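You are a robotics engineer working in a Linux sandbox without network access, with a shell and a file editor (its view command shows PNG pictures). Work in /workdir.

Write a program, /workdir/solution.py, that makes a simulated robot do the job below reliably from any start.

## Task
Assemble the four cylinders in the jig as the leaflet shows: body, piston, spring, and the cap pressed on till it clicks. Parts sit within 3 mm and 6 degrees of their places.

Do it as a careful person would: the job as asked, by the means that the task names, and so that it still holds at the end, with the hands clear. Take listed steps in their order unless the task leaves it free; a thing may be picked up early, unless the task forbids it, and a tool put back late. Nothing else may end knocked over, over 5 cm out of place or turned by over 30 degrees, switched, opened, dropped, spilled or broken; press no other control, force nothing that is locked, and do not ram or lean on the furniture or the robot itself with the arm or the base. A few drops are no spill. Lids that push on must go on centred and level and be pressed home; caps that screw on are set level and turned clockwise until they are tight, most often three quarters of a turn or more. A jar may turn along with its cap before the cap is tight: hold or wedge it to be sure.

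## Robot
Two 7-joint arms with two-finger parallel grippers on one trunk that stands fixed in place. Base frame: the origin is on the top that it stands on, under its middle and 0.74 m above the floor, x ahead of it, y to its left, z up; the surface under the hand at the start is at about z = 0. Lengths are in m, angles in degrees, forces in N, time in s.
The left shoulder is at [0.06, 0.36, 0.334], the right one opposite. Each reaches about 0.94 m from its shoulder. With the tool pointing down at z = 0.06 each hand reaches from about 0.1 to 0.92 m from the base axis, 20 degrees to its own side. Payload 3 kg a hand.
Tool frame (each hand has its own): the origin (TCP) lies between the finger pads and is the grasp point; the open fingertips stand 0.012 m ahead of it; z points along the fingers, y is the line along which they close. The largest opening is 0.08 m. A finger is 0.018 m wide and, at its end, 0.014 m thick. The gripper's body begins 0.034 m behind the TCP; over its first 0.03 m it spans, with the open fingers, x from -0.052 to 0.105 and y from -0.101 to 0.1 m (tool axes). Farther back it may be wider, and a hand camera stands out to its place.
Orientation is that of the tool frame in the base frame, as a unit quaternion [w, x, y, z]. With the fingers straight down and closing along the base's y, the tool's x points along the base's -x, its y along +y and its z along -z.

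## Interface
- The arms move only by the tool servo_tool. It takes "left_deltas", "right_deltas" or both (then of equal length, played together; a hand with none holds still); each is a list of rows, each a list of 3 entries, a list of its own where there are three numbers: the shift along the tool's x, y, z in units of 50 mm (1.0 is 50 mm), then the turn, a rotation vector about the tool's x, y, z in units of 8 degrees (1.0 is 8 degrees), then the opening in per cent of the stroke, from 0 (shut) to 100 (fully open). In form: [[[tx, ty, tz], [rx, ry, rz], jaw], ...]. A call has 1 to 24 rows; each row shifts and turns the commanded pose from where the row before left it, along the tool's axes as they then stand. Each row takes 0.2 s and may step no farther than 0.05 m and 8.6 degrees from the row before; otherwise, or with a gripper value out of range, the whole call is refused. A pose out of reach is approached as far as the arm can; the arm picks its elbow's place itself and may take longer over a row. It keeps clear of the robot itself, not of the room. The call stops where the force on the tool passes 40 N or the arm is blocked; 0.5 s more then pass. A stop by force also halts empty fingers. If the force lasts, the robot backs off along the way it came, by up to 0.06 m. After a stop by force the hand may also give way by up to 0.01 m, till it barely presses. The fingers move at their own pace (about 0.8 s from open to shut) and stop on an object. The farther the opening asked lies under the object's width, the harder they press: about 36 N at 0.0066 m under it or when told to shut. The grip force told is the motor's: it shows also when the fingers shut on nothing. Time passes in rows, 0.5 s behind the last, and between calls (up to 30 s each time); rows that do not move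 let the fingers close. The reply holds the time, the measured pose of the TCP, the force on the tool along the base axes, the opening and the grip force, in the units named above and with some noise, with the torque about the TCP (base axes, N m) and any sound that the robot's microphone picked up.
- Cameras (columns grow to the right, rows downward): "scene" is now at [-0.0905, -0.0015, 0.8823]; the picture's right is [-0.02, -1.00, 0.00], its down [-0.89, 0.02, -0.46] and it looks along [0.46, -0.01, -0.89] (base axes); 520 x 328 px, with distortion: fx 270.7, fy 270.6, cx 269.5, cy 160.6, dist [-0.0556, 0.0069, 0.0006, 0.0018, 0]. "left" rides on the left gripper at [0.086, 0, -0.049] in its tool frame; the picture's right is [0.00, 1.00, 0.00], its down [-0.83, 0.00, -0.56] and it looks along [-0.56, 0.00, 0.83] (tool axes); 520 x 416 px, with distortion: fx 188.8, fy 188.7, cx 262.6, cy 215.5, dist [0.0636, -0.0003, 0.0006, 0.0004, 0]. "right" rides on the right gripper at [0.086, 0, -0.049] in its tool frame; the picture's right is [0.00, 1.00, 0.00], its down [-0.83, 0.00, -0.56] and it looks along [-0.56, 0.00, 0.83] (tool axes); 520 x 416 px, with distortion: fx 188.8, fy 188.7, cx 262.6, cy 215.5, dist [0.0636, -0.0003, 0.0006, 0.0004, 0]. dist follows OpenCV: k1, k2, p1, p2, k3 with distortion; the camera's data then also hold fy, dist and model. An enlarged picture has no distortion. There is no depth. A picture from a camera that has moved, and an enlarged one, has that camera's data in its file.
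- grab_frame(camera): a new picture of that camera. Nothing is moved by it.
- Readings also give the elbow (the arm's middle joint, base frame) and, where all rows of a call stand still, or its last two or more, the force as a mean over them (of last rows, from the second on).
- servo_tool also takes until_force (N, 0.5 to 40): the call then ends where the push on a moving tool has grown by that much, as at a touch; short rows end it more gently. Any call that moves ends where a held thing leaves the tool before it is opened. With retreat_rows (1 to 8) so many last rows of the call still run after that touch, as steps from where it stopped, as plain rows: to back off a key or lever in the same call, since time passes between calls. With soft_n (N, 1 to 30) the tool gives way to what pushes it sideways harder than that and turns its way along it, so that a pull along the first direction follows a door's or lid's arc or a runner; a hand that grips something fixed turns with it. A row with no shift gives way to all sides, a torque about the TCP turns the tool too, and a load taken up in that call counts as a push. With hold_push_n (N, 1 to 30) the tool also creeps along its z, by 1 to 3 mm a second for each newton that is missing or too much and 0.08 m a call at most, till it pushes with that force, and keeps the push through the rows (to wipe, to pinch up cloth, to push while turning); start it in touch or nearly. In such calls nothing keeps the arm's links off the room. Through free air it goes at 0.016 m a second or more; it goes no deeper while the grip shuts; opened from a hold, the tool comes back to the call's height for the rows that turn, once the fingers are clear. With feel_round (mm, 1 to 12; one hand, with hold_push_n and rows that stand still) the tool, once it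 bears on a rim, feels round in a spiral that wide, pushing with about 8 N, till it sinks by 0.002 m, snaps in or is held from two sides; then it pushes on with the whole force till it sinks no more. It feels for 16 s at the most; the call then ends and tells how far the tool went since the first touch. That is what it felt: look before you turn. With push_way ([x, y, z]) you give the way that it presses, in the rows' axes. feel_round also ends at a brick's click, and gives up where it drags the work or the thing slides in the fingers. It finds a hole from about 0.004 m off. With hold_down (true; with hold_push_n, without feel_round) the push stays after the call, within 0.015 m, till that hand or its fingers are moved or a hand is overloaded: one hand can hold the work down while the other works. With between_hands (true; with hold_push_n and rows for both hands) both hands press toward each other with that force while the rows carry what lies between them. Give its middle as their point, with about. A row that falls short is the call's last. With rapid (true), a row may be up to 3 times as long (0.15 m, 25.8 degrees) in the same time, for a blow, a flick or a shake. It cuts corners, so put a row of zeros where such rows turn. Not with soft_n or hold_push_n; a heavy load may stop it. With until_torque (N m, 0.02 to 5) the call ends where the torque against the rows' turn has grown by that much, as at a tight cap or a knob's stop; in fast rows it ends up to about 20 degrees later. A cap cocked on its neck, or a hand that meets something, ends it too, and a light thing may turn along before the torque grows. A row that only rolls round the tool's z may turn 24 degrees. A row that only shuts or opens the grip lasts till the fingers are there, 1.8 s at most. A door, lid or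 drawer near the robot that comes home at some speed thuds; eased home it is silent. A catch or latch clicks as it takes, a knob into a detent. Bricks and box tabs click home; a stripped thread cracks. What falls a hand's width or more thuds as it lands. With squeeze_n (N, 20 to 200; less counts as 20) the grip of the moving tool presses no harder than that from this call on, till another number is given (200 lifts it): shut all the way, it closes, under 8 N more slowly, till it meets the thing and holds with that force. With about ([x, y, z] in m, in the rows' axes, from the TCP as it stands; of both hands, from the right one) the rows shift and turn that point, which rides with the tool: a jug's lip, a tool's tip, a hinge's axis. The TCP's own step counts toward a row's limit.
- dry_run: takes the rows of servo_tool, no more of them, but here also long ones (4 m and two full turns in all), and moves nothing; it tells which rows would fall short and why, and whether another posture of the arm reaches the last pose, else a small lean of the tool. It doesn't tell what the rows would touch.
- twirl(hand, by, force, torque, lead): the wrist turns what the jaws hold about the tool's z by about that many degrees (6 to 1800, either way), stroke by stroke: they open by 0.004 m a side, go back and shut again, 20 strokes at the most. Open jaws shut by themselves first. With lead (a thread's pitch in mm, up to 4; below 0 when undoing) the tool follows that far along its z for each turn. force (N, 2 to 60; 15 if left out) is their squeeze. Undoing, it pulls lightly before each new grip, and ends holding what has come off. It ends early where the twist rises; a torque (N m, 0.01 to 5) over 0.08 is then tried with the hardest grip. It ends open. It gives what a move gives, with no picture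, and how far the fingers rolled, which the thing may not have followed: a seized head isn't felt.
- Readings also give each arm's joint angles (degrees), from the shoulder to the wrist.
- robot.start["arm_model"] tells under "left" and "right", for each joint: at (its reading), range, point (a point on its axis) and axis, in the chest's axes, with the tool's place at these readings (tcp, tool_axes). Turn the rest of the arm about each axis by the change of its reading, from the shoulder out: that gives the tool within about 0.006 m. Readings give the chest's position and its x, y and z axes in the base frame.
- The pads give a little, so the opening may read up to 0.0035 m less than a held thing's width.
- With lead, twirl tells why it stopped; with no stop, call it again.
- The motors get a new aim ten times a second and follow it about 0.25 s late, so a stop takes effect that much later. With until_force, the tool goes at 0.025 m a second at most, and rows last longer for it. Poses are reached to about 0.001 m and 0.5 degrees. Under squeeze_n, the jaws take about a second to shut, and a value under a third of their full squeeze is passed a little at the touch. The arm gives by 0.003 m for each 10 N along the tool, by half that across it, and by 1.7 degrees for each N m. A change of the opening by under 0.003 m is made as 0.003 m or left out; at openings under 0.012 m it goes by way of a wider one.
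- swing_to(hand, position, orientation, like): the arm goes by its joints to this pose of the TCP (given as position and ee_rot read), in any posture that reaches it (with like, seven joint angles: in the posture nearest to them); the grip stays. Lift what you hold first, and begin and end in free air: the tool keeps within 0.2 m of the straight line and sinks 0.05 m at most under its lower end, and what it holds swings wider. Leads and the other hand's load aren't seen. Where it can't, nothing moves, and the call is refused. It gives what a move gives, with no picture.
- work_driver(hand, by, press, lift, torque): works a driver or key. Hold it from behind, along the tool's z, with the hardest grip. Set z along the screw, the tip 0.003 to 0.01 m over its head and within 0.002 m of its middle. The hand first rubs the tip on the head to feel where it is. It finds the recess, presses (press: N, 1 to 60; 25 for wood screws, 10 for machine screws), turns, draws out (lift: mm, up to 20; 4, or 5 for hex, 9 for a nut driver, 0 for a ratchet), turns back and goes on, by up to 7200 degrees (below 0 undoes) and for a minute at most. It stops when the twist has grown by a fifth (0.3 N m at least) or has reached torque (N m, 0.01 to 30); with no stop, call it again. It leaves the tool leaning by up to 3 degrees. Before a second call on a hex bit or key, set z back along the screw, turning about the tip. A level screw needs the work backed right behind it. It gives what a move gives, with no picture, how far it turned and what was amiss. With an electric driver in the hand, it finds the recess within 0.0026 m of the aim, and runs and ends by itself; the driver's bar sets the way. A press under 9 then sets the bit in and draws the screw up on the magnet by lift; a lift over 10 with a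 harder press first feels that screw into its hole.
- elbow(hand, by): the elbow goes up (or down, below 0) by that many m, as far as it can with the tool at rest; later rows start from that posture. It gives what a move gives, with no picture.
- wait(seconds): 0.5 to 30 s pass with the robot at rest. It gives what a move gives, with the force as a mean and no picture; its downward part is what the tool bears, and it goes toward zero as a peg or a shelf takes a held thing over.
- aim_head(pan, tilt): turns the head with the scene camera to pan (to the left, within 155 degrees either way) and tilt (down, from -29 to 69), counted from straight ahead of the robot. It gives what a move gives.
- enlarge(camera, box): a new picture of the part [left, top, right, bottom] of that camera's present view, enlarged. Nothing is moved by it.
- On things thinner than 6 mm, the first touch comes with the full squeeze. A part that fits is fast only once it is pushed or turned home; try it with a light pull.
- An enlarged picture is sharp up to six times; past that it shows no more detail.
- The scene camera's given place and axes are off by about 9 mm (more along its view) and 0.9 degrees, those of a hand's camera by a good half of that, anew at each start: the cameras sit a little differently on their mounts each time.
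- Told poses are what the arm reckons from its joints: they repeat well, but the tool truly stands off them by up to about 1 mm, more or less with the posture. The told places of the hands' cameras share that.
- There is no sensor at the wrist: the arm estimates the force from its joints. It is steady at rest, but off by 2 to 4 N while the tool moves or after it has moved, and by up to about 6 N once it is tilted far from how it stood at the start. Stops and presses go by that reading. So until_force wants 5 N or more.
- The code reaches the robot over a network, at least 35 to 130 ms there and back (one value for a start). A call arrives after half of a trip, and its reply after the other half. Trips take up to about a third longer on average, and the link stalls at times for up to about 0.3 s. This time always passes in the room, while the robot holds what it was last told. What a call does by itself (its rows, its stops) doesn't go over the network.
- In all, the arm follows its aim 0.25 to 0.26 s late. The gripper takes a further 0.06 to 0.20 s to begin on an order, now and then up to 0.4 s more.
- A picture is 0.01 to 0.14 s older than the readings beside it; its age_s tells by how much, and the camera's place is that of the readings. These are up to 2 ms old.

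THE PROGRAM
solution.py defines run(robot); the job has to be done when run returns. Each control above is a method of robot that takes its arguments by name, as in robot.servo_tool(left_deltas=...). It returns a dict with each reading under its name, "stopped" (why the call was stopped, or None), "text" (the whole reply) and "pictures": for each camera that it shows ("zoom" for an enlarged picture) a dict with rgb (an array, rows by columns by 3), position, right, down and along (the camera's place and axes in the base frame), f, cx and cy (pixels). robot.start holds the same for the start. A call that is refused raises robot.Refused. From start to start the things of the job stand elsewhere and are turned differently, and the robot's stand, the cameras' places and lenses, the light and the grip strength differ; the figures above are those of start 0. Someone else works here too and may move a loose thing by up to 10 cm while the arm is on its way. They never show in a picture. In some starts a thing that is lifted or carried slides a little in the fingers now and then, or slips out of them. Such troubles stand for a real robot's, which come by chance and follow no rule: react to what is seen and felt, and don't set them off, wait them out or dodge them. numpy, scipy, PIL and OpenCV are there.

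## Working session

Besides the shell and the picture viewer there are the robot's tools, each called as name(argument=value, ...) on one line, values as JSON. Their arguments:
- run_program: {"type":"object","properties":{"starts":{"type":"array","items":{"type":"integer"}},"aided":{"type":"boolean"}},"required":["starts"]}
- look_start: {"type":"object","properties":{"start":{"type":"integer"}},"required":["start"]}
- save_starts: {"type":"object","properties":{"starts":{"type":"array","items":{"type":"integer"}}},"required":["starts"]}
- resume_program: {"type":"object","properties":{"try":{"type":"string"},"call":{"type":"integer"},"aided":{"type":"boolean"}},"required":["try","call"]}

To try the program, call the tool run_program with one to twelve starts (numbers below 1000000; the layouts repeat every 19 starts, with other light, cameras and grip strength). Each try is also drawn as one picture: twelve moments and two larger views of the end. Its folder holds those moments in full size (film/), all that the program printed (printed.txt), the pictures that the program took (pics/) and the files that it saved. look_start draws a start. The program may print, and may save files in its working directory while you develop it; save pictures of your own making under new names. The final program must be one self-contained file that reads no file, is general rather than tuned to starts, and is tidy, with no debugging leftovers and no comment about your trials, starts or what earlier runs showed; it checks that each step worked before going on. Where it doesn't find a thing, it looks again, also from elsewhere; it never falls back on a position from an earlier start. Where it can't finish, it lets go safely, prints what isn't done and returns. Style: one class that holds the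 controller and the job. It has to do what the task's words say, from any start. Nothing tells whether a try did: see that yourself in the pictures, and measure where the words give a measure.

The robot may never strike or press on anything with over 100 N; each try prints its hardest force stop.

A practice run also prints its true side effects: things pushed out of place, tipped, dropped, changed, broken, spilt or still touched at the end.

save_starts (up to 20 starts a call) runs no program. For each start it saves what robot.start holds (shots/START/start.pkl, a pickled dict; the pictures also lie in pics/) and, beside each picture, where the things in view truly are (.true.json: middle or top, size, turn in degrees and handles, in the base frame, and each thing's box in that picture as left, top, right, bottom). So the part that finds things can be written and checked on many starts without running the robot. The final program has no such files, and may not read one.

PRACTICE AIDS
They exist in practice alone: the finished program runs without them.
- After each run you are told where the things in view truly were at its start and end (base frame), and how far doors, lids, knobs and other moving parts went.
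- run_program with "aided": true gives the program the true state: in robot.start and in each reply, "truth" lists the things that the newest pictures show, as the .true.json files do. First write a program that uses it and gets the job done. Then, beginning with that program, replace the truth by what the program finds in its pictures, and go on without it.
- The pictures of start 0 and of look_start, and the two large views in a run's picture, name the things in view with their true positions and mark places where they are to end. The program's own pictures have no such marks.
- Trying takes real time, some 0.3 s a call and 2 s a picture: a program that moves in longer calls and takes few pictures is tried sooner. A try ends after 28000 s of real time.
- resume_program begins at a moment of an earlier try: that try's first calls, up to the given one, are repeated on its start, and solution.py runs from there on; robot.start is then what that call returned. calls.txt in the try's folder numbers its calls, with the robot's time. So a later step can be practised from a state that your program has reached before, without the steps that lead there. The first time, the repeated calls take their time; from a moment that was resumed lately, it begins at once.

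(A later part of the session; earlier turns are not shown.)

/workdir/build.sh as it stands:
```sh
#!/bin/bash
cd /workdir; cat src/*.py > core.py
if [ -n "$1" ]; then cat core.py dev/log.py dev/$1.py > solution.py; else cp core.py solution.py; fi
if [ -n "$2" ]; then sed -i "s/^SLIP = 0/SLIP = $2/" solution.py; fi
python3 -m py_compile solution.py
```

```bash
cd /workdir && ./build.sh && sed -n 1,520p solution.py
```

```text
"""Assembles four pneumatic cylinders in their jig: bodies, pistons, springs, caps."""
import functools
import heapq
import itertools
import re
from types import SimpleNamespace

import cv2
import numpy as np
from scipy import ndimage
from scipy.optimize import least_squares, minimize
from scipy.spatial.transform import Rotation

HANDS = ("left", "right")
UP = np.array([0.0, 0.0, 1.0])
CUBE = np.array(list(itertools.product((-1.0, 1.0), repeat=3)))
STROKE = 0.08
CAMERA_ON_TOOL = np.array([0.086, 0.0, -0.049])
CAMERA_AXES = Rotation.from_euler("YZ", [-34.21, 90], degrees=True).as_matrix()

# Directions in colour space; the cameras draw brightness more sharply than hue.
YELLOW = np.array([0.0, 1.0, -1.0])
GREY = np.array([0.3, 0.59, 0.11], np.float32)
EDGE_COLOURS = np.array([GREY, [0.15, -0.15, 0], [-0.075, -0.075, 0.15]]).T

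# The jig, in the frame of its label strip: x toward the seats, y along their row.
STRIP_HEIGHT = 0.014
SEAT_PITCH = 0.068
SEAT_BEHIND_STRIP = 0.0365
STRIP_SIZE = (0.016, 0.250)
LABEL_SIZE = (0.011, 0.032)
PLATE_MIDDLE, PLATE_SIZE, PLATE_HEIGHT = (0.032, 0, 0), (0.083, 0.281), 0.019

# Sections of the round things as (radius, height) in mm, counterclockwise.
BODY_OUTSIDE = [(0, 0), (20, 0.3), (20, 24.4), (19.4, 25), (15.7, 25), (14.85, 24.2)]
ROD = [(4, 4.6), (4, 36), (2.75, 39), (0, 39)]
SECTIONS = {
    "narrow body": BODY_OUTSIDE + [(14.85, 22), (12.7, 22), (11.85, 20.5), (11.85, 3), (0, 3)],
    "wide body": BODY_OUTSIDE + [(14.85, 3), (0, 3)],
    "small piston": [(0, 0), (11.5, 0.3), (11.5, 4.6)] + ROD,
    "large piston": [(0, 0), (14.5, 0.3), (14.5, 4.6)] + ROD,
    "spring": [(5.5, 0), (7, 0), (7, 14), (5.5, 14)],
    "coil": [(5.4, 0), (7, 0)],
    "cap": [(4.5, 0), (14.6, 0), (14.6, 3.1), (19.3, 3.1), (19.9, 3.7), (19.9, 11.3), (19.3, 12), (4.5, 12)],
    "seat": [(25.5, 0), (25.5, 5), (22.8, 5), (20.7, 3), (20.7, 0)]}

# The parts: section, colour, a spot on the face that shows it (radius, height), and the grip's height and width.
PARTS = {
    "black body": ("narrow body", "black", (0.0175, 0.025), 0.022, 0.040),
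    "red body": ("wide body", "red", (0.0175, 0.025), 0.022, 0.040),
    "silver body": ("wide body", "silver", (0.0175, 0.025), 0.022, 0.040),
    "cap": ("cap", "blue", (0.012, 0.012), 0.0105, 0.040),
    "silver piston": ("small piston", "silver", (0.008, 0.0046), 0.032, 0.008),
    "black piston": ("large piston", "black", (0.010, 0.0046), 0.032, 0.008),
    "spring": ("spring", "silver", (0.0062, 0.0135), 0.007, 0.014)}
COIL_PITCH, COIL_SLANT = 0.00235, 4

# The score from which on a sighting counts: in a search, at a close look, and for a spring that turns up anew.
SEARCH_SCORE, CLOSE_SCORE, STRAY_SCORE = 0.45, 0.32, 0.5

# The area of new edges (square mm) from which on a spot is worth a close look.
FRESH_AREA = 80

# Body, piston, spring and cap: the height of the part's foot where it can first touch and where it is let go,
# and the score from which on it counts as seen in its place.
STEPS = [(0.019, 0.014, 0.45), (0.039, 0.017, 0.45), (0.056, 0.040, 0.55), (0.056, 0.037, 0.45)]
SPRING_AT_REST = 0.0216

# The tilts at which the hand can work just over the bench.
TILT_RANGE = (-22, 46)

# Room (degrees) that each joint should keep from the ends of its range.
JOINT_ROOM = np.radians([20, 15, 20, 20, 18, 15, 25])
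JOINT_LEAST_ROOM = np.radians([8, 8, 8, 3, 6, 6, 8])
EASY_REACH = 0.68
PARKED = np.radians([0, -32, 0, 95, 0, 117, 0])

# The strain of a posture up to which a part is fitted, and what it counts to set a part down for a new grasp instead.
MOST_STRAIN, REGRASP_COST = 3.0, 6.0

# The fingers' opening beyond a part's width, their opening for pressing a cap, and the most lean for going in.
JAW_ROOM, PRESS_OPENING, MOST_LEAN = 0.013, 0.014, 10

# The last stretch of the way to a grasp, which runs along the fingers, and how far their tips stay over the floor.
APPROACH, TIP_ROOM = 0.018, 0.0023

# Where one hand may pass a part to the other, and from how far off the other closes in.
PASSING_SPOTS, PASSING_ROOM = np.array([(0.45, 0, 0.22), (0.45, 0, 0.3), (0.4, 0, 0.4)]), 0.1

# Tries for each step, and the shift (ahead, aside) and height of the stands for each new search of the whole station.
TRIES_PER_STEP = 12
SEARCH_STANDS = [((0.04, 0.04), 0.3), ((0.15, 0.0), 0.33), ((-0.04, -0.04), 0.27), ((0.12, 0.1), 0.33)]

# Views of the label strip for calibrating a hand camera: roll, tilt, distance and shift of the aim.
CALIBRATION_STANDS = [(0, 30, 0.2, (0, -0.08)), (0, 20, 0.17, (0, 0.09)), (-60, 0, 0.14, (0.04, 0.05)),
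                      (0, -10, 0.11, (0.04, 0)), (60, 0, 0.14, (0.02, -0.04)), (120, 0, 0.14, (0, 0.04))]

# The map of heights: its corner, its cells' size and number.
MAP_CORNER, MAP_CELL, MAP_SHAPE = np.array([-0.4, -1.1]), 0.0025, (600, 880)
FOOT_RADIUS = 0.113
STATION_HALF_WIDTH, NEAREST_WALL, WALL_BEHIND_STRIP = 0.6, 0.525, 0.485
TRAY_FLOOR, TRAY_RIM, CHUTE_FLOOR = 0.004, 0.011, 0.028
HOLDER_HEIGHT, STOCK_HEIGHT, TALLEST = 0.018, 0.056, 0.27

# The hand as boxes (low and high corner) in the tool frame: body, side block, camera, wrist.
HAND_BOXES = [((-0.022, -0.102, -0.12), (0.022, 0.102, -0.034)), ((-0.053, -0.016, -0.085), (-0.02, 0.016, -0.043)),
              ((0.07, -0.013, -0.082), (0.106, 0.013, -0.047)), ((-0.045, -0.045, -0.22), (0.045, 0.045, -0.105))]


def unit(vector):
    return vector / np.maximum(np.linalg.norm(vector, axis=-1, keepdims=True), 1e-12)


def turned(rotvec):
    return cv2.Rodrigues(np.asarray(rotvec, float))[0]


def turn_between(first, second):
    """The rotation vector, in the first's axes, that leads to the second orientation."""
    return Rotation.from_matrix(first.T @ second).as_rotvec()


def wrapped(angle):
    return (angle + np.pi) % (2 * np.pi) - np.pi


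def heading(degrees):
    return np.array([np.cos(np.radians(degrees)), np.sin(np.radians(degrees)), 0.0])


def azimuth(vector):
    return np.degrees(np.arctan2(vector[1], vector[0]))


def tool_axes(yaw, tilt=0.0):
    """Fingers down with the camera looking toward yaw; a tilt above 0 raises the camera's side."""
    return turned(UP * np.radians(yaw)) @ np.diag([-1.0, 1.0, -1.0]) @ turned([0, np.radians(tilt), 0])


def axes_from(z, y):
    """Axes with this z, and with their y as near to the given one as can be."""
    x = unit(np.cross(y, z))
    return np.c_[x, np.cross(z, x), z]


def other_hand(hand):
    return HANDS[1 - HANDS.index(hand)]


def make_view(picture, mount=np.zeros(6)):
    """A picture with its camera model; mount is the camera's true place in its told frame."""
    u, _, vt = np.linalg.svd(np.array([picture["right"], picture["down"], picture["along"]], float).T)
    view = SimpleNamespace(
        rgb=np.asarray(picture["rgb"], np.uint8), told_axes=u @ vt,
        told_place=np.array(picture["position"], float),
        focal=np.array([picture["f"], picture.get("fy", picture["f"])], float),
        centre=np.array([picture["cx"], picture["cy"]], float),
        dist=np.array(picture.get("dist", np.zeros(5)), float), fields={}, screens=[])
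    return remount(view, mount)


def smoothed(view, blur=0.7):
    return cv2.GaussianBlur(np.float32(view.rgb), (0, 0), blur)


def remount(view, mount):
    view.axes = view.told_axes @ turned(mount[3:])
    view.place = view.told_place + view.told_axes @ mount[:3]
    return view


def project(view, points):
    local = (np.asarray(points) - view.place) @ view.axes
    depth = np.maximum(local[..., 2], 1e-4)
    x, y = np.clip(local[..., 0] / depth, -2.2, 2.2), np.clip(local[..., 1] / depth, -2.2, 2.2)
    k1, k2, p1, p2, k3 = view.dist
    r2 = x * x + y * y
    gain = 1 + r2 * (k1 + r2 * (k2 + r2 * k3))
    lens = [x * gain + 2 * p1 * x * y + p2 * (r2 + 2 * x * x), y * gain + p1 * (r2 + 2 * y * y) + 2 * p2 * x * y]
    return np.stack(lens, -1) * view.focal + view.centre


def in_picture(view, pixels, border=2):
    height, width = view.rgb.shape[:2]
    return np.all((pixels >= border) & (pixels <= np.array([width, height]) - 1 - border), -1)


def sample(image, pixels):
    image, pixels = np.asarray(image, np.float32), np.asarray(pixels, np.float32)
    return cv2.remap(image, pixels[..., 0], pixels[..., 1], cv2.INTER_LINEAR, borderMode=cv2.BORDER_REPLICATE)


def level_grid(low, high, z, step):
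    x, y = np.meshgrid(np.arange(low[0], high[0], step), np.arange(low[1], high[1], step), indexing="ij")
    return np.stack([x, y, np.full_like(x, z)], -1)


def seek_edges(view, points, tangents, reach, colour=None):
    """The strongest step across each model edge, in any colour or toward the given one: pixel, normal, strength."""
    pixels = project(view, points)
    along = unit(project(view, points + 1e-4 * tangents) - pixels)
    normals = np.stack([-along[:, 1], along[:, 0]], 1)
    offsets = np.arange(-reach - 1.5, reach + 1.6, 0.5)
    profile = sample(smoothed(view), pixels[:, None] + offsets[None, :, None] * normals[:, None])
    step = profile[:, 2:] - profile[:, :-2]
    step = np.linalg.norm(step @ EDGE_COLOURS, axis=2) if colour is None else np.maximum(step @ colour, 0)
    before, here, after, offsets = step[:, :-2], step[:, 1:-1], step[:, 2:], offsets[2:-2]
    peaks = np.where((here >= before) & (here > after), here, 0)
    best = np.argmax(peaks * np.exp(-0.5 * (offsets / reach) ** 2), 1)
    a, b, c, strength = (values[np.arange(len(points)), best] for values in (before, here, after, peaks))
    shift = offsets[best] + 0.25 * np.clip((a - c) / np.minimum(a - 2 * b + c, -1e-6), -1, 1)
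    return pixels + shift[:, None] * normals, normals, strength * in_picture(view, pixels, 4)


def edge_misses(view, points, found):
    pixels, normals, strength = found
    return np.sum((project(view, points) - pixels) * normals, 1)[strength > 0]


def label_middles():
    return np.array([[0.0, (1.5 - k) * SEAT_PITCH, 0.0] for k in range(4)])


def strip_edges():
    """Points and tangents along the outlines of the strip and its labels, with yellow on the same side of all."""
    points, tangents = [], []
    patches = [(np.zeros(3), STRIP_SIZE, 30, -1)] + [(middle, LABEL_SIZE, 10, 1) for middle in label_middles()]
    for middle, size, count, way in patches:
        for side in (-1, 1):
            points += [middle + [side * size[0] / 2, t * size[1], 0] for t in np.linspace(-0.4, 0.4, count)]
            points += [middle + [t * size[0], side * size[1] / 2, 0] for t in np.linspace(-0.3, 0.3, 8)]
            tangents += [[0.0, side * way, 0.0]] * count + [[-side * way, 0.0, 0.0]] * 8
    return np.array(points), np.array(tangents)


def on_jig(jig, points):
    """Jig-frame points in the base frame; jig is the strip's x, y, z and turn."""
    return np.asarray(points) @ turned(UP * jig[3]).T + jig[:3]


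def match_strip(view, low, high, turns, step):
    """The best pose of the yellow strip between two corners of the bench, and its score."""
    grid = level_grid(np.array(low) - 0.14, np.array(high) + 0.14, STRIP_HEIGHT, step)
    pixels = project(view, grid)
    red, green, blue = np.moveaxis(sample(smoothed(view), pixels) + 8, -1, 0)
    yellow = (np.clip((np.minimum(red, 1.3 * green) - blue) / red, 0, 1) * in_picture(view, pixels)).astype(np.float32)
    half = int(0.14 / step)
    around = np.stack(np.meshgrid(*[np.arange(-half, half + 1) * step] * 2, indexing="ij"), -1)
    best = (-1.0, None)
    for turn in turns:
        across, along = np.moveaxis(around @ turned(UP * turn)[:2, :2], -1, 0)
        strip = (abs(across) < STRIP_SIZE[0] / 2) & (abs(along) < STRIP_SIZE[1] / 2)
        labels = (abs(across) < LABEL_SIZE[0] / 2) & (abs(along % SEAT_PITCH - SEAT_PITCH / 2) < LABEL_SIZE[1] / 2)
        plain = strip & ~labels
        rest = (abs(across) < STRIP_SIZE[0]) & (abs(along) < STRIP_SIZE[1] / 2 + 0.008) & ~plain
        scores = cv2.matchTemplate(yellow, np.float32(plain / plain.sum() - rest / rest.sum()), cv2.TM_CCORR)
        row, column = np.unravel_index(np.argmax(scores), scores.shape)
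        if scores[row, column] > best[0]:
            best = (scores[row, column], np.append(grid[row + half, column + half], turn))
    return best


def between(start, end, step, turn_step):
    """Evenly spaced poses after start, up to end, at most step (m) and turn_step (degrees) apart."""
    shift, turn = end[0] - start[0], turn_between(start[1], end[1])
    count = int(np.ceil(max(np.linalg.norm(shift) / step, np.degrees(np.linalg.norm(turn)) / turn_step, 1)))
    return [(start[0] + shift * k / count, start[1] @ turned(turn * k / count)) for k in range(1, count + 1)]


def box_skin(low, high, step):
    """Points on the faces of a box."""
    counts = np.ceil((np.array(high) - low) / step).astype(int) + 1
    cells = np.indices(counts).reshape(3, -1).T
    cells = cells[((cells == 0) | (cells == counts - 1)).any(1)]
    return low + cells / (counts - 1) * (np.array(high) - low)


@functools.lru_cache(32)
def finger_skin(opening, widest=0.0):
    """Points on both fingers in the tool frame, or on the room that they take on their way in from a wider opening."""
    inner, outer = opening / 2, max(opening, widest) / 2
    finger = np.vstack([box_skin((-0.009, inner, -0.008), (0.009, outer + 0.014, 0.012), 0.004),
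                        box_skin((-0.011, inner + 0.006, -0.034), (0.011, outer + 0.024, -0.016), 0.006)])
    return np.vstack([finger, finger * [1, -1, 1]])


def map_cells(points):
    cells = np.clip(np.rint((points[..., :2] - MAP_CORNER) / MAP_CELL).astype(int), 0, np.array(MAP_SHAPE) - 1)
    return cells[..., 0], cells[..., 1]


def map_places():
    return np.dstack([MAP_CORNER + np.moveaxis(np.indices(MAP_SHAPE), 0, -1) * MAP_CELL, np.zeros(MAP_SHAPE)])


def with_slopes(heights):
    """Heights with a steep skirt around them, so that room beside a thing counts as room above it."""
    rings = heights.astype(np.float32)
    sloped = rings.copy()
    for k in range(1, 7):
        shape = cv2.MORPH_CROSS if k % 2 else cv2.MORPH_RECT
        rings = cv2.dilate(rings, cv2.getStructuringElement(shape, (3, 3)))
        sloped = np.maximum(sloped, np.minimum(rings - 2 * k * MAP_CELL, rings * (1 - (k / 7) ** 2)))
    return sloped


def box_around(view, points):
    """The part of a picture that shows these points, no smaller than is sharp when enlarged."""
    size = np.array(view.rgb.shape[1::-1])
    pixels = project(view, points).reshape(-1, 2)
    low, high = np.clip(pixels.min(0), 0, size), np.clip(pixels.max(0), 0, size)
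    span = np.maximum(high - low, 0.6 * (high - low).max())
    span = np.minimum(np.maximum(span, size / 6), size)
    low = np.clip((low + high - span) / 2, 0, size - span)
    return np.r_[low, low + span]


def disc_of(size):
    return cv2.getStructuringElement(cv2.MORPH_ELLIPSE, (size, size))


def hue(rgb):
    red, green, blue = np.moveaxis(np.log(rgb + 6), -1, 0)
    return np.stack([blue - red, green - (red + blue) / 2], -1)


def beside_hand(view, pixels):
    """Which pixels of a hand camera's whole picture the open hand leaves free."""
    column, row = np.moveaxis((pixels - view.centre) / view.focal, -1, 0)
    return in_picture(view, pixels) & ((row < 0.25) | ((abs(column) < 0.33) & (row < 0.84)))


def bench_hue(views, jig):
    """The hue of the bare bench, taken in front of the jig."""
    grid = on_jig(jig, level_grid((-0.1, -0.12), (-0.03, 0.12), -jig[2], 0.01))
    hues = [sample(hue(smoothed(view)), project(view, grid))[beside_hand(view, project(view, grid))] for view in views]
    return np.median(np.vstack(hues), 0)


def bare_cells(view, usual):
    """The map's cells that a view shows as bare bench, and those that it covers at all."""
    rgb, hues = smoothed(view), hue(smoothed(view, 1.0))
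    for _ in range(3):
        alike = hues[np.linalg.norm(hues - usual, axis=2) < 0.07]
        usual = alike.mean(0) if len(alike) else usual
    bare = np.linalg.norm((hues - usual) / [0.1, 0.06], axis=2) < 1
    bare &= (rgb.max(2) < 250) & (rgb.min(2) > 25)
    bare = cv2.morphologyEx(np.float32(bare), cv2.MORPH_OPEN, np.ones((3, 3)))
    pixels = np.vstack([project(view, band) for band in np.array_split(map_places(), 12)])
    return (sample(bare, pixels) > 0.5) & in_picture(view, pixels), beside_hand(view, pixels)


def edge_heights(views, cells, covered, edge, outward):
    """How high things stand along their outlines, by how much of the bench they hide from each view."""
    steps = np.arange(1, 80) * MAP_CELL
    heights = np.zeros((len(views), len(edge)))
    for height, view, (bare, shown) in zip(heights, views, cells):
        away = (edge - view.place) * [1, 1, 0]
        distance = np.linalg.norm(away, axis=1)
        line = map_cells(edge[:, None] + unit(away)[:, None] * steps[:, None])
        first = np.argmax(bare[line], 1)
        hidden = np.arange(len(steps)) <= first[:, None]
        telling = (abs(distance / view.place[2] - 1) < 0.6) & (np.sum(unit(away)[:, :2] * outward, 1) > 0.5)
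        telling &= (shown[line] | ~hidden).all(1) & ((covered[line] & hidden).sum(1) < 3)
        height[:] = telling * view.place[2] * first * MAP_CELL / (distance + steps[first])
    return np.sort(heights, 0)[-2]


def survey_heights(views, hues):
    """The heights of what is on the bench: flat things as trays, tall ones roofed by a plane, wide ones as boards."""
    cells = [bare_cells(view, usual) for view, usual in zip(views, hues)]
    patches = ndimage.label(np.sum([bare for bare, _ in cells], 0) >= 3)[0]
    covered = (patches == 0) | (np.bincount(patches.ravel())[patches] < 400)
    covered = cv2.morphologyEx(np.uint8(covered), cv2.MORPH_OPEN, disc_of(11)) > 0
    depth = ndimage.distance_transform_edt(covered) * MAP_CELL
    heights = np.where(depth > 0.0075, TRAY_FLOOR, TRAY_RIM) * covered
    outline = covered & (depth < 1.5 * MAP_CELL)
    outward = -unit(np.stack(np.gradient(ndimage.gaussian_filter(covered * 1.0, 3)), -1)[outline])
    places, rims = map_places() + UP, np.zeros(MAP_SHAPE)
    rims[outline] = edge_heights(views, cells, covered, map_places()[outline], outward)
    cores, count = ndimage.label(depth > 0.027)
    distance, nearest = ndimage.distance_transform_edt(cores == 0, return_indices=True)
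    things = cores[tuple(nearest)] * (covered & (distance * MAP_CELL < 0.04))
    ahead = places[..., 0] - np.maximum.accumulate(np.where(covered, -1, places[..., 0]))
    for thing in (things == k for k in range(1, count + 1)):
        tall = thing & (rims > 0.045)
        if depth[thing].max() > 0.11:
            heights[thing] = np.minimum(0.01 + 2.7 * ahead[thing], TALLEST)
        elif tall.sum() >= 20:
            roof = least_squares(lambda plane: places[tall] @ plane - rims[tall], np.zeros(3),
                                 loss="cauchy", f_scale=0.005).x
            heights[thing] = np.clip(1.12 * places[thing] @ roof, 0.04, TALLEST)
    return heights


def with_stock(heights, things):
    """Heights in which a tray with none of these things counts as a holder, and a wide one as full of other stock."""
    patches = ndimage.label(heights > 0)[0]
    used = patches[map_cells(np.array([middle_of(thing) for thing in things]))]
    others = np.float32(~np.isin(patches, [0, *used]))
    wide = cv2.dilate(cv2.erode(others, np.ones((25, 25))), np.ones((15, 15)))
    return np.max([heights, others * HOLDER_HEIGHT, wide * STOCK_HEIGHT], 0)


def guessed_heights(jig):
    """Heights to keep over before the bench has been surveyed: low things, and taller ones toward the back."""
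    behind = map_places()[..., 0] - jig[0] - 0.14
    return np.clip(0.065 + 0.55 * behind, 0.065, TALLEST - 0.01)


def over_plate(jig, points, margin=0.0):
    local = (points - jig[:3]) @ turned(UP * jig[3]) - PLATE_MIDDLE
    return np.all(abs(local[..., :2]) < np.array(PLATE_SIZE) / 2 + margin, -1)


def fenced(heights, jig):
    """Heights with the jig in them and with the station's sides, its back and the head's post as walls."""
    x, y, _ = np.moveaxis(map_places(), -1, 0)
    heights = np.where((x < 0.05) | (np.hypot(x - 0.06, abs(y) - 0.36) < FOOT_RADIUS + 0.01), 0, heights)
    heights = np.maximum(heights, over_plate(jig, map_places()) * PLATE_HEIGHT)
    sides = (abs(y - jig[1]) > STATION_HALF_WIDTH) & (abs(y) > NEAREST_WALL)
    walls = sides | (x > jig[0] + WALL_BEHIND_STRIP) | (np.hypot(x + 0.04, y) < 0.07)
    return np.float32(np.where(walls, 2.0, heights))


@functools.cache
def shape_of(section):
    """A round thing's corners in m, and a raster (0.1 mm) of its inside by radius and height."""
    corners = np.array(SECTIONS[section], float)
    inside = cv2.fillPoly(np.zeros((600, 300), np.uint8), [np.int32(np.rint(corners * 10) + [0, 10])], 1)
    return corners / 1000, cv2.erode(inside, np.ones((5, 5))) > 0


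def is_inside(thing, points):
    height = (points - thing.place) @ thing.axis
    radius = np.linalg.norm(points - thing.place - height[..., None] * thing.axis, axis=-1)
    rows, columns = np.clip(height * 1e4 + 10, 0, 599).astype(int), np.clip(radius * 1e4, 0, 299).astype(int)
    return shape_of(thing.section)[1][rows, columns]


def is_hidden(things, points, eye):
    rays = points[:, None] + unit(eye - points)[:, None] * np.geomspace(0.0005, 0.06, 48)[:, None]
    return np.any([np.zeros(len(points), bool)] + [is_inside(thing, rays).any(1) for thing in things], 0)


def make_thing(name, place, axis=UP):
    """A part, or a seat, by the middle of its foot and its axis."""
    section, colour, face, grip, width = PARTS.get(name, (name,) + (None,) * 4)
    height = round(shape_of(section)[0][:, 1].max(), 3)
    return SimpleNamespace(name=name, section=section, colour=colour, face=face, grip=grip, width=width,
                           height=height, place=np.array(place, float), axis=unit(axis))


def altered(thing, **changes):
    return SimpleNamespace(**vars(thing) | changes)


def middle_of(thing):
    return thing.place + thing.axis * thing.height / 2


def stands(thing):
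    return thing.axis[2] > 0.7


def lowest(thing):
    radius, height = shape_of(thing.section)[0].T
    return thing.place[2] + np.min(height * thing.axis[2] - radius * np.hypot(*thing.axis[:2]))


def resting(name, spot, tilt=0, yaw=0):
    """A part that stands or lies with its middle over a spot."""
    thing = make_thing(name, np.zeros(3), UP * np.cos(np.radians(tilt)) + heading(yaw) * np.sin(np.radians(tilt)))
    thing.place = spot - middle_of(thing) * [1, 1, 0] - UP * lowest(thing)
    return thing


def spokes(axis, toward, count):
    """Evenly spread directions across an axis, the first as near to the given one as can be."""
    first = unit(np.cross(np.cross(axis, toward + [1e-5, 2e-5, 0]), axis))
    angles = np.arange(count)[:, None] * 2 * np.pi / count
    return np.cos(angles) * first + np.sin(angles) * np.cross(axis, first)


def skin_of(thing):
    """Points all over a thing."""
    corners, around = shape_of(thing.section)[0], spokes(thing.axis, UP, 72)
    section = np.vstack([np.linspace(start, end, 2 + int(np.linalg.norm(end - start) / 0.002))
                         for start, end in zip(corners, np.roll(corners, -1, 0))])
    return np.vstack([thing.place + height * thing.axis + radius * around for radius, height in section])


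def outline(things, eye, step=0.002):
    """Points and tangents on the edges and sides of things, as far as they can be seen from the eye."""
    points, tangents = [], []
    for thing in things:
        corners, toward = shape_of(thing.section)[0], eye - middle_of(thing)
        for (radius, height), (next_radius, next_height) in zip(corners, np.roll(corners, -1, 0)):
            ring = spokes(thing.axis, toward, 4 * int(np.ceil(1.5 * radius / step)))
            points.append(thing.place + height * thing.axis + radius * ring)
            tangents.append(np.cross(thing.axis, ring))
            front, side = spokes(thing.axis, toward, 4)[:2]
            if radius == next_radius and next_height > height + 0.003 and toward @ front > radius:
                heights = np.arange(height + step / 2, next_height, step / 2)[:, None]
                cosine = radius / (toward @ front)
                for sine in np.sqrt(1 - cosine ** 2) * np.array([-1, 1]):
                    points.append(thing.place + heights * thing.axis + radius * (cosine * front + sine * side))
                    tangents.append(np.tile(thing.axis, (len(heights), 1)))
    points, tangents = np.vstack(points), np.vstack(tangents)
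    seen = ~is_hidden(things, points, eye)
    return points[seen], tangents[seen]


def slopes(image, blur):
    down, right = np.gradient(cv2.GaussianBlur(image, (0, 0), blur), axis=(0, 1))
    return down, right


def edge_field(rgb, blur):
    """A picture's sharp steps: the doubled angle of their normal, as a vector that nears length 1 with contrast."""
```

```bash
cd /workdir && sed -n 520,1000p solution.py
```

```text
    """A picture's sharp steps: the doubled angle of their normal, as a vector that nears length 1 with contrast."""
    levels = np.log(rgb + 15) @ EDGE_COLOURS.astype(np.float32)
    down, right = slopes(levels, blur)
    steep, broad = (np.sqrt(np.sum(np.square(pair), (0, 3))) for pair in ((down, right), slopes(levels, 3 * blur + 1)))
    contrast = np.maximum(steep - broad, 0)[..., None] * (3.5 * blur + 1)
    doubled = np.stack([np.sum(right ** 2 - down ** 2, 2), np.sum(2 * right * down, 2)], -1)
    return unit(doubled) * contrast / (contrast + 0.08)


def field_of(view, thing, spread):
    """A view's edges, widened by so many m at a thing's distance."""
    scale = view.focal[0] / max((middle_of(thing) - view.place) @ view.axes[:, 2], 0.03)
    blur, spread = round(max(0.0001 * scale, 0.6), 1), round(max(spread * scale, 0.3), 1)
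    if blur not in view.fields:
        view.fields[blur] = np.float16(edge_field(np.float32(view.rgb), blur))
    gain = float(np.hypot(1, spread / np.hypot(blur, 0.5)))
    field = cv2.GaussianBlur(np.float32(view.fields[blur]), (0, 0), spread) * gain
    return field / np.maximum(np.sqrt(field[..., :1] ** 2 + field[..., 1:] ** 2), 1)


def pattern_of(view, things):
    """The points of things' outline that a view shows, and weights that rate a field there from 0 to 1."""
    points, tangents = outline(things, view.place)
    pixels = project(view, points)
    used = in_picture(view, pixels) & ~is_hidden(view.screens, points, view.place)
    along, across = unit(project(view, points + 1e-4 * tangents) - pixels)[used].T
    doubled = np.stack([across ** 2 - along ** 2, -2 * along * across], -1)
    return points[used], doubled / max(used.sum(), len(used) / 2, 1)


def match_map(view, things, reach, step):
    """How well each thing fits a view when shifted over a level square: the shifts, and a map of scores for each."""
    first = things[0]
    middle = first.place + first.axis * first.face[1] if first.face and stands(first) else middle_of(first)
    half, count = int(0.045 / step), int(reach / step)
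    offsets = np.arange(-count - half, count + half + 1) * step
    shifts = np.stack(np.broadcast_arrays(offsets[None, :], offsets[:, None], 0), -1)
    pixels = project(view, middle + shifts)
    field = sample(field_of(view, first, 0.6 * step), pixels) * in_picture(view, pixels)[..., None]
    maps = []
    for thing in things:
        points, weights = pattern_of(view, [thing])
        rays = points - view.place
        on_level = view.place + rays * (middle[2] - view.place[2]) / np.minimum(rays[:, 2:], -1e-3)
        cells = np.clip(np.rint((on_level - middle)[:, :2] / step).astype(int) + half, 0, 2 * half)
        pattern = np.zeros((2 * half + 1, 2 * half + 1, 2), np.float32)
        np.add.at(pattern, (cells[:, 1], cells[:, 0]), weights)
        maps.append(cv2.matchTemplate(field, pattern, cv2.TM_CCORR))
    return shifts[half:-half, half:-half], np.array(maps)


def scorer(views, things, spread):
    """A function of a shift and a turn of things that tells how well their outline then fits each view."""
    pivot = middle_of(things[0])
    patterns = [(view, field_of(view, things[0], spread), *pattern_of(view, things)) for view in views]

    def score(view, field, points, weights):
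        return np.sum(sample(field, project(view, points)[None]) * weights) if len(points) else 0.0

    def scores(shift=np.zeros(3), turn=np.zeros(3)):
        rotation = turned(turn).T
        return np.array([score(view, field, (points - pivot) @ rotation + pivot + shift, weights)
                         for view, field, points, weights in patterns])
    return scores


def carried(thing, place, axes):
    """A thing known in the tool's frame, with the tool at this pose."""
    return altered(thing, place=place + axes @ thing.place, axis=axes @ thing.axis)


def in_tool(thing, place, axes):
    return altered(thing, place=(thing.place - place) @ axes, axis=thing.axis @ axes)


def moved(things, shift, turn=np.zeros(3)):
    pivot, rotation = middle_of(things[0]), turned(turn)
    return [carried(thing, pivot + shift - rotation @ pivot, rotation) for thing in things]


def refine(views, things, ways, blurs=(0.001, 0.0004, 0.00015)):
    """Things moved as one to where they fit the views best, along ways that are a shift and a turn (six numbers)."""
    for blur in blurs:
        scores = scorer(views, things, blur)
        start = np.vstack([np.zeros(len(ways)), np.eye(len(ways))]) * blur
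        best = minimize(lambda x: -scores(*np.split(x @ ways, 2)).sum(), start[0], method="Nelder-Mead",
                        options=dict(initial_simplex=start, xatol=blur / 10, fatol=1.0, maxfev=60 * len(ways))).x
        things = moved(things, *np.split(best @ ways, 2))
    return things


def strip_seen(views, rough):
    """The views that show the label strip, each with the edges of the labels found in it.

    A strip that is partly out of a picture can be taken for one a seat farther on, so the views vote first.
    """
    points, tangents = strip_edges()
    on_label = (abs(points[:, 0]) < 0.007) & (abs(points[:, 1]) < 0.12)

    def match(view, around, reach):
        turns = around[3] + np.radians(np.arange(-6, 7, 2))
        return match_strip(view, around[:2] - reach, around[:2] + reach, turns, 0.0015)

    def seek(view, jig, reach, colour, used):
        along = tangents @ turned(UP * jig[3]).T
        pixels, normals, strength = seek_edges(view, on_jig(jig, points), along, reach, colour)
        return pixels, normals, strength * used * (strength > 0.25 * np.percentile(strength, 80))

    usual, seen = np.median([match(remount(view, np.zeros(6)), rough, 0.05)[1] for view in views] + [rough], 0), []
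    for view in views:
        score, jig = match(view, usual, 0.025)
        if score > 0.1:
            for reach in (10, 5, 2):
                found = seek(view, jig, reach, YELLOW, True)
                jig = least_squares(lambda pose: edge_misses(view, on_jig(pose, points), found), jig,
                                    loss="soft_l1", x_scale=0.001).x
            seen.append((view, seek(view, jig, 1.5, None, on_label)))
    return [(view, found) for view, found in seen if np.count_nonzero(found[2]) > 30]


def fit_mount(views, rough):
    """A camera's true mount and the jig's pose on which at least four views of the label strip agree, or None."""
    points, seen = strip_edges()[0], strip_seen(views, rough)

    def misses(values):
        edges = on_jig(np.insert(values[6:], 2, STRIP_HEIGHT), points)
        return [edge_misses(remount(view, values[:6]), edges, found) for view, found in seen]

    while len(seen) >= 4:
        values = least_squares(lambda values: np.concatenate(misses(values)), np.r_[np.zeros(6), rough[[0, 1, 3]]],
                               loss="soft_l1", f_scale=0.5, x_scale=0.001).x
        spreads = [np.percentile(abs(miss), 80) for miss in misses(values)]
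        if max(spreads) < 2:
            return values[:6], np.insert(values[6:], 2, STRIP_HEIGHT)
        del seen[np.argmax(spreads)]
    return None


def colour_at(views, points, things=()):
    """The name of the colour that the views show at these points."""
    colours = [np.zeros((1, 3))]
    for view in views:
        pixels = project(view, points)
        shown = in_picture(view, pixels) & ~is_hidden(things, points, view.place)
        colours.append(sample(smoothed(view), pixels[None])[0][shown] / np.median(view.rgb @ GREY))
    red, green, blue = colour = np.median(np.vstack(colours), 0)
    if red > 1.5 * max(green, blue):
        return "red"
    if blue > 1.45 * red:
        return "blue"
    return "black" if colour @ GREY < 0.78 else "silver"


def colour_of(views, thing):
    """The colour of a part's face, or of all of it if it is toppled."""
    face = thing.place + thing.face[1] * thing.axis + thing.face[0] * spokes(thing.axis, UP, 48)
    return colour_at(views, face if stands(thing) else skin_of(thing)[::3], [thing])


def ring_map(grey, step):
    """How much each cell is the middle of a bright, glittering ring of wire: a standing spring from above.

    On a bright floor the glitter alone has to tell, which it does only in a fine raster.
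    """
    def blurred(image, by):
        return cv2.GaussianBlur(image, (0, 0), by / step)

    glitter = np.log(blurred(abs(blurred(grey, 0.00025) - blurred(grey, 0.0007)), 0.0004) + 0.01) / 2
    cues, scores = blurred(np.dstack([grey, glitter]), 0.0005), 0
    for way in spokes(UP, heading(0), 16)[:, :2]:
        inside, wire, outside = (np.roll(cues, np.rint(way * radius / step).astype(int), (0, 1))
                                 for radius in (0.0032, 0.0062, 0.0092))
        scores = scores + np.tanh(np.maximum(np.minimum(wire - inside, 2 * (wire - outside)) / 0.3, -0.3))
    return np.maximum(scores.mean(2) / 16, (scores[..., 1] / 16 - 0.25) * (step < 0.0004))


def coil_map(grey, step, axis):
    """How much each cell is the middle of a short run of coils: a spring that lies along this axis."""
    grey = grey - cv2.GaussianBlur(grey, (0, 0), 0.00125 / step)
    phase = np.tensordot(axis[:2], np.indices(grey.shape), 1) * step * 2 * np.pi / COIL_PITCH
    wave = np.hypot(*(cv2.GaussianBlur(np.float32(grey * part), (0, 0), 0.0015 / step)
                      for part in (np.cos(phase), np.sin(phase))))
    wave /= wave + 0.02
    around = level_grid((-0.016, -0.016), (0.016 + step / 2,) * 2, 0, step)
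    along, across = abs(around @ axis), abs(around @ np.cross(UP, axis))
    inside = np.uint8((along < 0.0045) & (across < 0.003))
    beside = np.float32((along < 0.005) & (abs(across - 0.013) < 0.002))
    return cv2.erode(wave, inside) - cv2.filter2D(wave, -1, beside / beside.sum())


def fit_coils(view, spring):
    """How evenly a lying spring is striped, and the spring turned square to its stripes."""
    around = level_grid((-0.007,) * 2, (0.0071,) * 2, 0, 0.00025)
    grey = np.log(sample(view.rgb, project(view, middle_of(spring) + UP * 0.005 + around)).min(2) + 15)
    ripple, weights = grey - ndimage.gaussian_filter(grey, 5), np.maximum(1 - np.sum((around / 0.007) ** 2, 2) ** 2, 0)
    ways = spokes(UP, heading(0), 180)[:90]
    waves = abs(np.tensordot(weights * ripple, np.exp(2j * np.pi * around @ ways.T / COIL_PITCH), 2))
    evenness = waves.max() / np.sqrt(weights.sum() * np.sum(weights * ripple ** 2) / 2 + 1e-9)
    turn = azimuth(ways[np.argmax(waves)]) - COIL_SLANT - azimuth(spring.axis)
    return float(evenness), moved([spring], 0, UP * np.radians(turn))[0]


def spring_maps(view, springs, reach, step):
    """Like match_map, for springs, whose wire shows no clean outline."""
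    shifts = level_grid((-reach - 0.016,) * 2, (reach + 0.016,) * 2, 0, step)
    pixels = project(view, middle_of(springs[0]) + UP * 0.0035 + shifts)
    grey = np.log(sample(view.rgb, pixels).min(2) + 15)
    maps = np.array([ring_map(grey, step) if stands(each) else coil_map(grey, step, each.axis) for each in springs])
    inner = slice(int(0.016 / step), -int(0.016 / step))
    return shifts[inner, inner], (maps * in_picture(view, pixels, 16))[:, inner, inner]


def sightings(view, things, reach, step):
    """Where a view seems to show a part in one of these poses, shifted by up to reach: (score, part), best first."""
    is_spring = things[0].name == "spring"
    shifts, maps = spring_maps(view, things, reach, step / 2) if is_spring else match_map(view, things, reach, step)
    best, seen = maps.max(0), []
    for row, column in np.argwhere((best == ndimage.maximum_filter(best, 25 if is_spring else 15)) & (best > 0.3)):
        near = np.s_[max(row - 8, 0):row + 9, max(column - 8, 0):column + 9]
        weights = np.maximum(best[near] - 0.8 * best[row, column], 0)
        shift = np.tensordot(weights, shifts[near], 2) / weights.sum()
        score, thing = float(best[row, column]), moved([things[np.argmax(maps[:, row, column])]], shift)[0]
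        if is_spring and not stands(thing):
            evenness, thing = fit_coils(view, thing)
            score = np.sqrt(score * evenness)
        seen.append((score, thing))
    return sorted(seen, key=lambda sighting: -sighting[0])


def poses_of(name, spot, tilt):
    """A part over a spot at one tilt, turned every way that looks different."""
    yaws = range(0, 180 if name == "spring" else 360, 15) if tilt % 180 else [0]
    return [resting(name, spot, tilt, yaw) for yaw in yaws]


def free_ways(thing):
    """The shifts, and for a part that lies the turn, that are open to it."""
    return np.vstack([np.eye(6)[:3]] + [np.r_[0, 0, 0, UP / 0.02]] * int(abs(thing.axis[2]) < 0.7))


def gap(first, second):
    return np.linalg.norm((middle_of(first) - middle_of(second))[:2])


def with_things(heights, things):
    heights = heights.copy()
    for points in map(skin_of, things):
        np.maximum.at(heights, map_cells(points), points[:, 2])
    return with_slopes(heights)


def find_parts(tiles, name, tilt, is_open):
    """The parts of one kind, at one tilt, that overlapping views from above show: (score, part), best first."""
    floors = (0.003, CHUTE_FLOOR) if "body" in name else (0.003,)
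    seen = [(score, thing, tile) for tile in tiles for floor in floors
            for score, thing in sightings(tile, poses_of(name, tile.spot + UP * floor, tilt), tile.reach, 0.001)
            if is_open(thing)]
    seen.sort(key=lambda sighting: -sighting[0])
    found = []
    for _ in range(35):
        if not seen:
            break
        score, thing, first = seen[0]
        seen = [other for other in seen if gap(other[1], thing) > 0.004]
        if name != "spring":
            views = [tile for tile in tiles if in_picture(tile, project(tile, thing.place), 20)]
            views = sorted(views, key=lambda tile: np.linalg.norm(tile.place - thing.place))[:4] or [first]
            thing, = refine(views, [thing], free_ways(thing), (0.001, 0.0005))
            scores = np.sort(scorer(views, [thing], 0.0005)())[int(len(views) > 2):]
            score = scores.mean() * (colour_of(views, thing) == thing.colour)
        if score > SEARCH_SCORE and lowest(thing) > -0.004 and all(gap(thing, other) > 0.012 for _, other in found):
            found.append((score, thing))
            seen = [other for other in seen if gap(other[1], thing) > 0.012]
    return sorted(found, key=lambda sighting: -sighting[0])


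def cover(view, things):
    """The pixels of a view that things take up, with a margin."""
    covered = np.zeros(view.rgb.shape[:2], np.uint8)
    for thing in things:
        cv2.fillConvexPoly(covered, cv2.convexHull(np.int32(project(view, skin_of(thing)))), 1)
    return cv2.dilate(covered, np.ones((11, 11)))


def fresh_spots(tile, earlier, name, known, stock):
    """Where a tile shows edges that an earlier one from its stand did not, the likeliest place for a part first.

    Known things don't count; where the stock stood then, all edges do.
    """
    pixels = np.moveaxis(np.indices(tile.rgb.shape[:2])[::-1], 0, -1)
    rays = np.dstack([(pixels - tile.centre) / tile.focal, np.ones(pixels.shape[:2])]) @ tile.axes.T
    before = project(earlier, tile.place + rays * (0.015 - tile.place[2]) / rays[..., 2:])
    now, then = (np.linalg.norm(edge_field(np.float32(rgb), 1.0), axis=2)
                 for rgb in (tile.rgb, sample(earlier.rgb, before)))
    then = np.maximum(1.2 * cv2.dilate(then, np.ones((5, 5))) * (1 - cover(tile, stock)), cover(tile, known))
    fresh = cv2.blur(np.float32((now > then + 0.2) & in_picture(earlier, before)), (3, 3))
    spots = level_grid(tile.spot - tile.reach - 0.03, tile.spot + tile.reach + 0.03, 0.015, 0.002)
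    fresh = sample(fresh, project(tile, spots)) * in_picture(tile, project(tile, spots))
    disc = disc_of(13 if name == "spring" else 29)
    area = cv2.GaussianBlur(cv2.filter2D(fresh, -1, 4.0 * disc, borderType=cv2.BORDER_CONSTANT), (0, 0), 2)
    peaks = (area == ndimage.maximum_filter(area, disc.shape)) & (area > FRESH_AREA)
    return spots[peaks][np.argsort(-area[peaks])]


def fit_fallen(views, name, point, floors):
    """A part near a point, upright, cocked, on its side or upside down, as several views show it; or None."""
    def evidence(thing):
        return (scorer(views, [thing], 0.0004)() - 0.35) @ [len(pattern_of(view, [thing])[0]) for view in views]

    slants = [(0, 0), (180, 0), *itertools.product((22, 158), range(0, 360, 45))]
    slants += itertools.product([100 if "piston" in name else 90], range(0, 360, 15))
    guesses, chosen = [], []
    for floor in floors:
        things = [resting(name, np.append(point[:2], floor), *slant) for slant in slants]
        shifts, maps = zip(*(match_map(view, things, 0.022, 0.0015) for view in views))
        guesses += [(scores.max(), *moved([thing], shifts[0].reshape(-1, 3)[scores.argmax()]))
                    for thing, scores in zip(things, sum(maps))]
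    for _, thing in sorted(guesses, key=lambda guess: -guess[0]):
        if len(chosen) < 7 and all(thing.axis @ other.axis < 0.85 or gap(thing, other) > 0.008 for other in chosen):
            chosen.append(thing)
    ways = [np.vstack([np.eye(6)[:3], spokes(thing.axis, UP, 4)[:2] @ np.eye(6)[3:] / 0.02]) for thing in chosen]
    best = max((refine(views, [thing], free, (0.001, 0.0004))[0] for thing, free in zip(chosen, ways)), key=evidence)
    plain = np.sort(scorer(views, [best], 0.0004)())[int(len(views) > 2):].mean() > SEARCH_SCORE
    return best if plain and colour_of(views, best) == best.colour else None


def springs_seen(view, spring, reach):
    """The springs that a close view shows near this one, standing or lying: (score, spring), best first."""
    floor = np.append(middle_of(spring)[:2], lowest(spring))
    seen = [found for tilt in (0, 90) for found in sightings(view, poses_of("spring", floor, tilt), reach, 0.0005)]
    return sorted(seen, key=lambda sighting: -sighting[0])


def fit_rigid(view, things, reach):
    """Things that stand on each other where a close view shows them, or None."""
    first, turns = things[0], np.radians(np.arange(-30, 31, 6))
    guesses = [first] if stands(first) else [moved([first], 0, UP * turn)[0] for turn in turns]
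    for _, seen in sightings(view, guesses, reach, 0.0005)[:1]:
        things = refine([view], [seen] + moved(things, seen.place - first.place)[1:], np.delete(free_ways(first), 2, 0))
        if scorer([view], things, 0.0004)()[0] > 0.4:
            return things
    return None


def fit_held(view, thing, tcp, across):
    """A held part where a view shows it, or None. It slides down easily; any other shift has to show plainly."""
    def score(things):
        return scorer([view], things, 0.0004)()[0]

    ahead, pitch = np.cross(across, UP), across / 0.02
    ways = np.array([[*across, 0, 0, 0], [*UP, 0, 0, 0], [*ahead, 0, 0, 0],
                     [*np.cross(pitch, middle_of(thing) - tcp), *pitch]])
    if thing.name == "spring":
        best = refine([view], [thing], ways[:1])
    else:
        best = max((refine([view], moved([thing], -UP * slide), ways[:2]) for slide in (0, 0.003, 0.006)), key=score)
        free = max((refine([view], moved([thing], 0.004 * way), ways) for way in (0, -UP, ahead, -ahead)), key=score)
        best = free if score(free) > score(best) + 0.08 else best
    return best[0] if score(best) > 0.35 else None


def presence(view, thing, below):
    """How well a view shows a part where it belongs, in or on those below it; of a spring the top coil counts."""
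    view.screens = below
    shown = make_thing("coil", thing.place + UP * 0.0133) if thing.name == "spring" else thing
    shown, = refine([view], [shown], np.eye(6)[:2], (0.001, 0.0004))
    return scorer([view], [shown], 0.0004)()[0] * (thing.name != "cap" or colour_of([view], shown) == thing.colour)


def tip_depth(tilt):
    """How far the fingers' lowest corners lie under the TCP."""
    return 0.012 * np.cos(np.radians(tilt)) + 0.009 * abs(np.sin(np.radians(tilt)))


def lowest_tcp(tilt):
    """How near to the bench the TCP may come at a tilt, for the fingertips, the side block and the camera."""
    sine, cosine = np.sin(np.radians(tilt)), np.cos(np.radians(tilt))
    return max(tip_depth(tilt) + TIP_ROOM, max(0.052 * sine, -0.105 * sine) - 0.034 * cosine + 0.006)


def setting_height(held, tilt):
    """The TCP's height at which a held part touches the bench."""
    return -lowest(carried(held, np.zeros(3), tool_axes(0, tilt)))


def righting_tilt(held):
    """The tool's tilt that holds a part most nearly upright while the hand can still bring it down to the bench."""
    upright = np.degrees(np.arctan2(held.axis[0], -held.axis[2]))
    tilt = np.clip(upright, *TILT_RANGE)
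    for farther in np.linspace(tilt, upright, 1 + int(abs(upright - tilt) / 3))[1:]:
        if setting_height(held, farther) < lowest_tcp(farther):
            break
        tilt = farther
    return float(tilt)


def lean_of(axis):
    return np.degrees(np.arccos(np.clip(axis[2], -1, 1)))


def lean_left(held):
    """The angle by which a held part still leans at that tilt."""
    return lean_of(tool_axes(0, righting_tilt(held)) @ held.axis)


def can_fit(held):
    """Whether a part can go to its seat as it is held."""
    return lean_left(held) < MOST_LEAN and held.grip == PARTS[held.name][3]


def is_reversed(held):
    """Whether a body or a cap is held with its top away from the hand."""
    return held.width > 0.03 and held.axis[2] > 0.7


def handles(thing):
    """A part with its usual grip, and a toppled piston also with grips halfway down its rod and on its head."""
    if "piston" not in thing.name or stands(thing):
        return [thing]
    head_width = 2 * shape_of(thing.section)[0][:, 0].max()
    return [thing, altered(thing, grip=0.017), altered(thing, grip=0.0023, width=head_width)]


def grip_point(thing):
    return thing.place + thing.axis * thing.grip


def handle_at(thing, place):
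    return min(handles(thing), key=lambda handle: np.linalg.norm(grip_point(handle) - place))


def as_held(thing, place, axes):
    """A part in the frame of a tool that shuts on it here; a spring is counted whichever end up suits best."""
    held = in_tool(thing, place, axes)
    reversal = altered(held, place=held.place + held.axis * held.height, axis=-held.axis)
    return min(held, reversal, key=lean_left) if thing.name == "spring" else held


def span_of(held):
    """How wide a held part is between the fingers; a spring may lie askew there."""
    askew = abs(held.axis[1]) * (held.name == "spring")
    return held.width * np.sqrt(max(1 - askew ** 2, 0)) + held.height * askew


def sweep_of(thing, place, axes):
    """How far a finger pushes a part along when the tool shuts on it at this pose."""
    return abs((grip_point(thing) - place) @ axes[:, 1])


def opening_for(thing, place, axes):
    return round(thing.width + JAW_ROOM + 2 * sweep_of(thing, place, axes), 3)


def righting_cost(held):
    """How much is left to do, and how far the part has to fall, before it stands upright."""
    tilt = righting_tilt(held)
    fall = max(lowest_tcp(tilt) - setting_height(held, tilt), 0)
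    return 9 if is_reversed(held) else np.interp(lean_left(held), (22, 54, 100, 180), (0, 8, 9, 20)) + 600 * fall


def grasps(thing):
    """Tool poses that take a part: (cost, place, axes, part as held).

    One that can't right it may still move it into the open. Out of a corner, one finger sweeps a spring to the middle.
    """
    grip, is_spring = grip_point(thing), thing.name == "spring"
    tips, fingers = max(grip[2] - 0.006, max(lowest(thing), 0) + TIP_ROOM), finger_skin(thing.width + 0.002)
    nudges = [(0, 0, 0), (0, 0, 0.004), (-0.003, 0, 0), (0.003, 0, 0)]
    nudges += [] if stands(thing) else [(-0.007, 0, 0), (0.007, 0, 0)]
    sweeps = [(0.007, aside, 0) for aside in (-0.026, -0.014, 0, 0.014, 0.026) if is_spring]
    for turn, tilt, (shift, aside, lift) in [*itertools.product(range(0, 360, 15), (0, -10, -20, 15, 30, 42), nudges),
                                             *itertools.product(range(0, 360, 5), [42], sweeps)]:
        yaw = azimuth(thing.axis) + turn
        place, axes = np.append(grip[:2], tips + tip_depth(tilt) + lift) + heading(yaw) * shift, tool_axes(yaw, tilt)
        askew, off_middle = abs(axes[:, 1] @ thing.axis), abs((grip - place) @ axes[:, 0])
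        if off_middle < 0.0088 and (is_spring or askew < 0.3 and not is_inside(thing, place + fingers @ axes.T).any()):
            held = as_held(thing, place, axes)
            cost = abs(tilt) / 30 + righting_cost(held) + (3 if is_spring else 10) * askew * (askew < 0.99)
            cost += 250 * abs(shift) + (250 if stands(thing) else 600) * lift + 30 * np.sqrt(abs(aside))
            yield cost, place + axes[:, 1] * aside, axes, held
```

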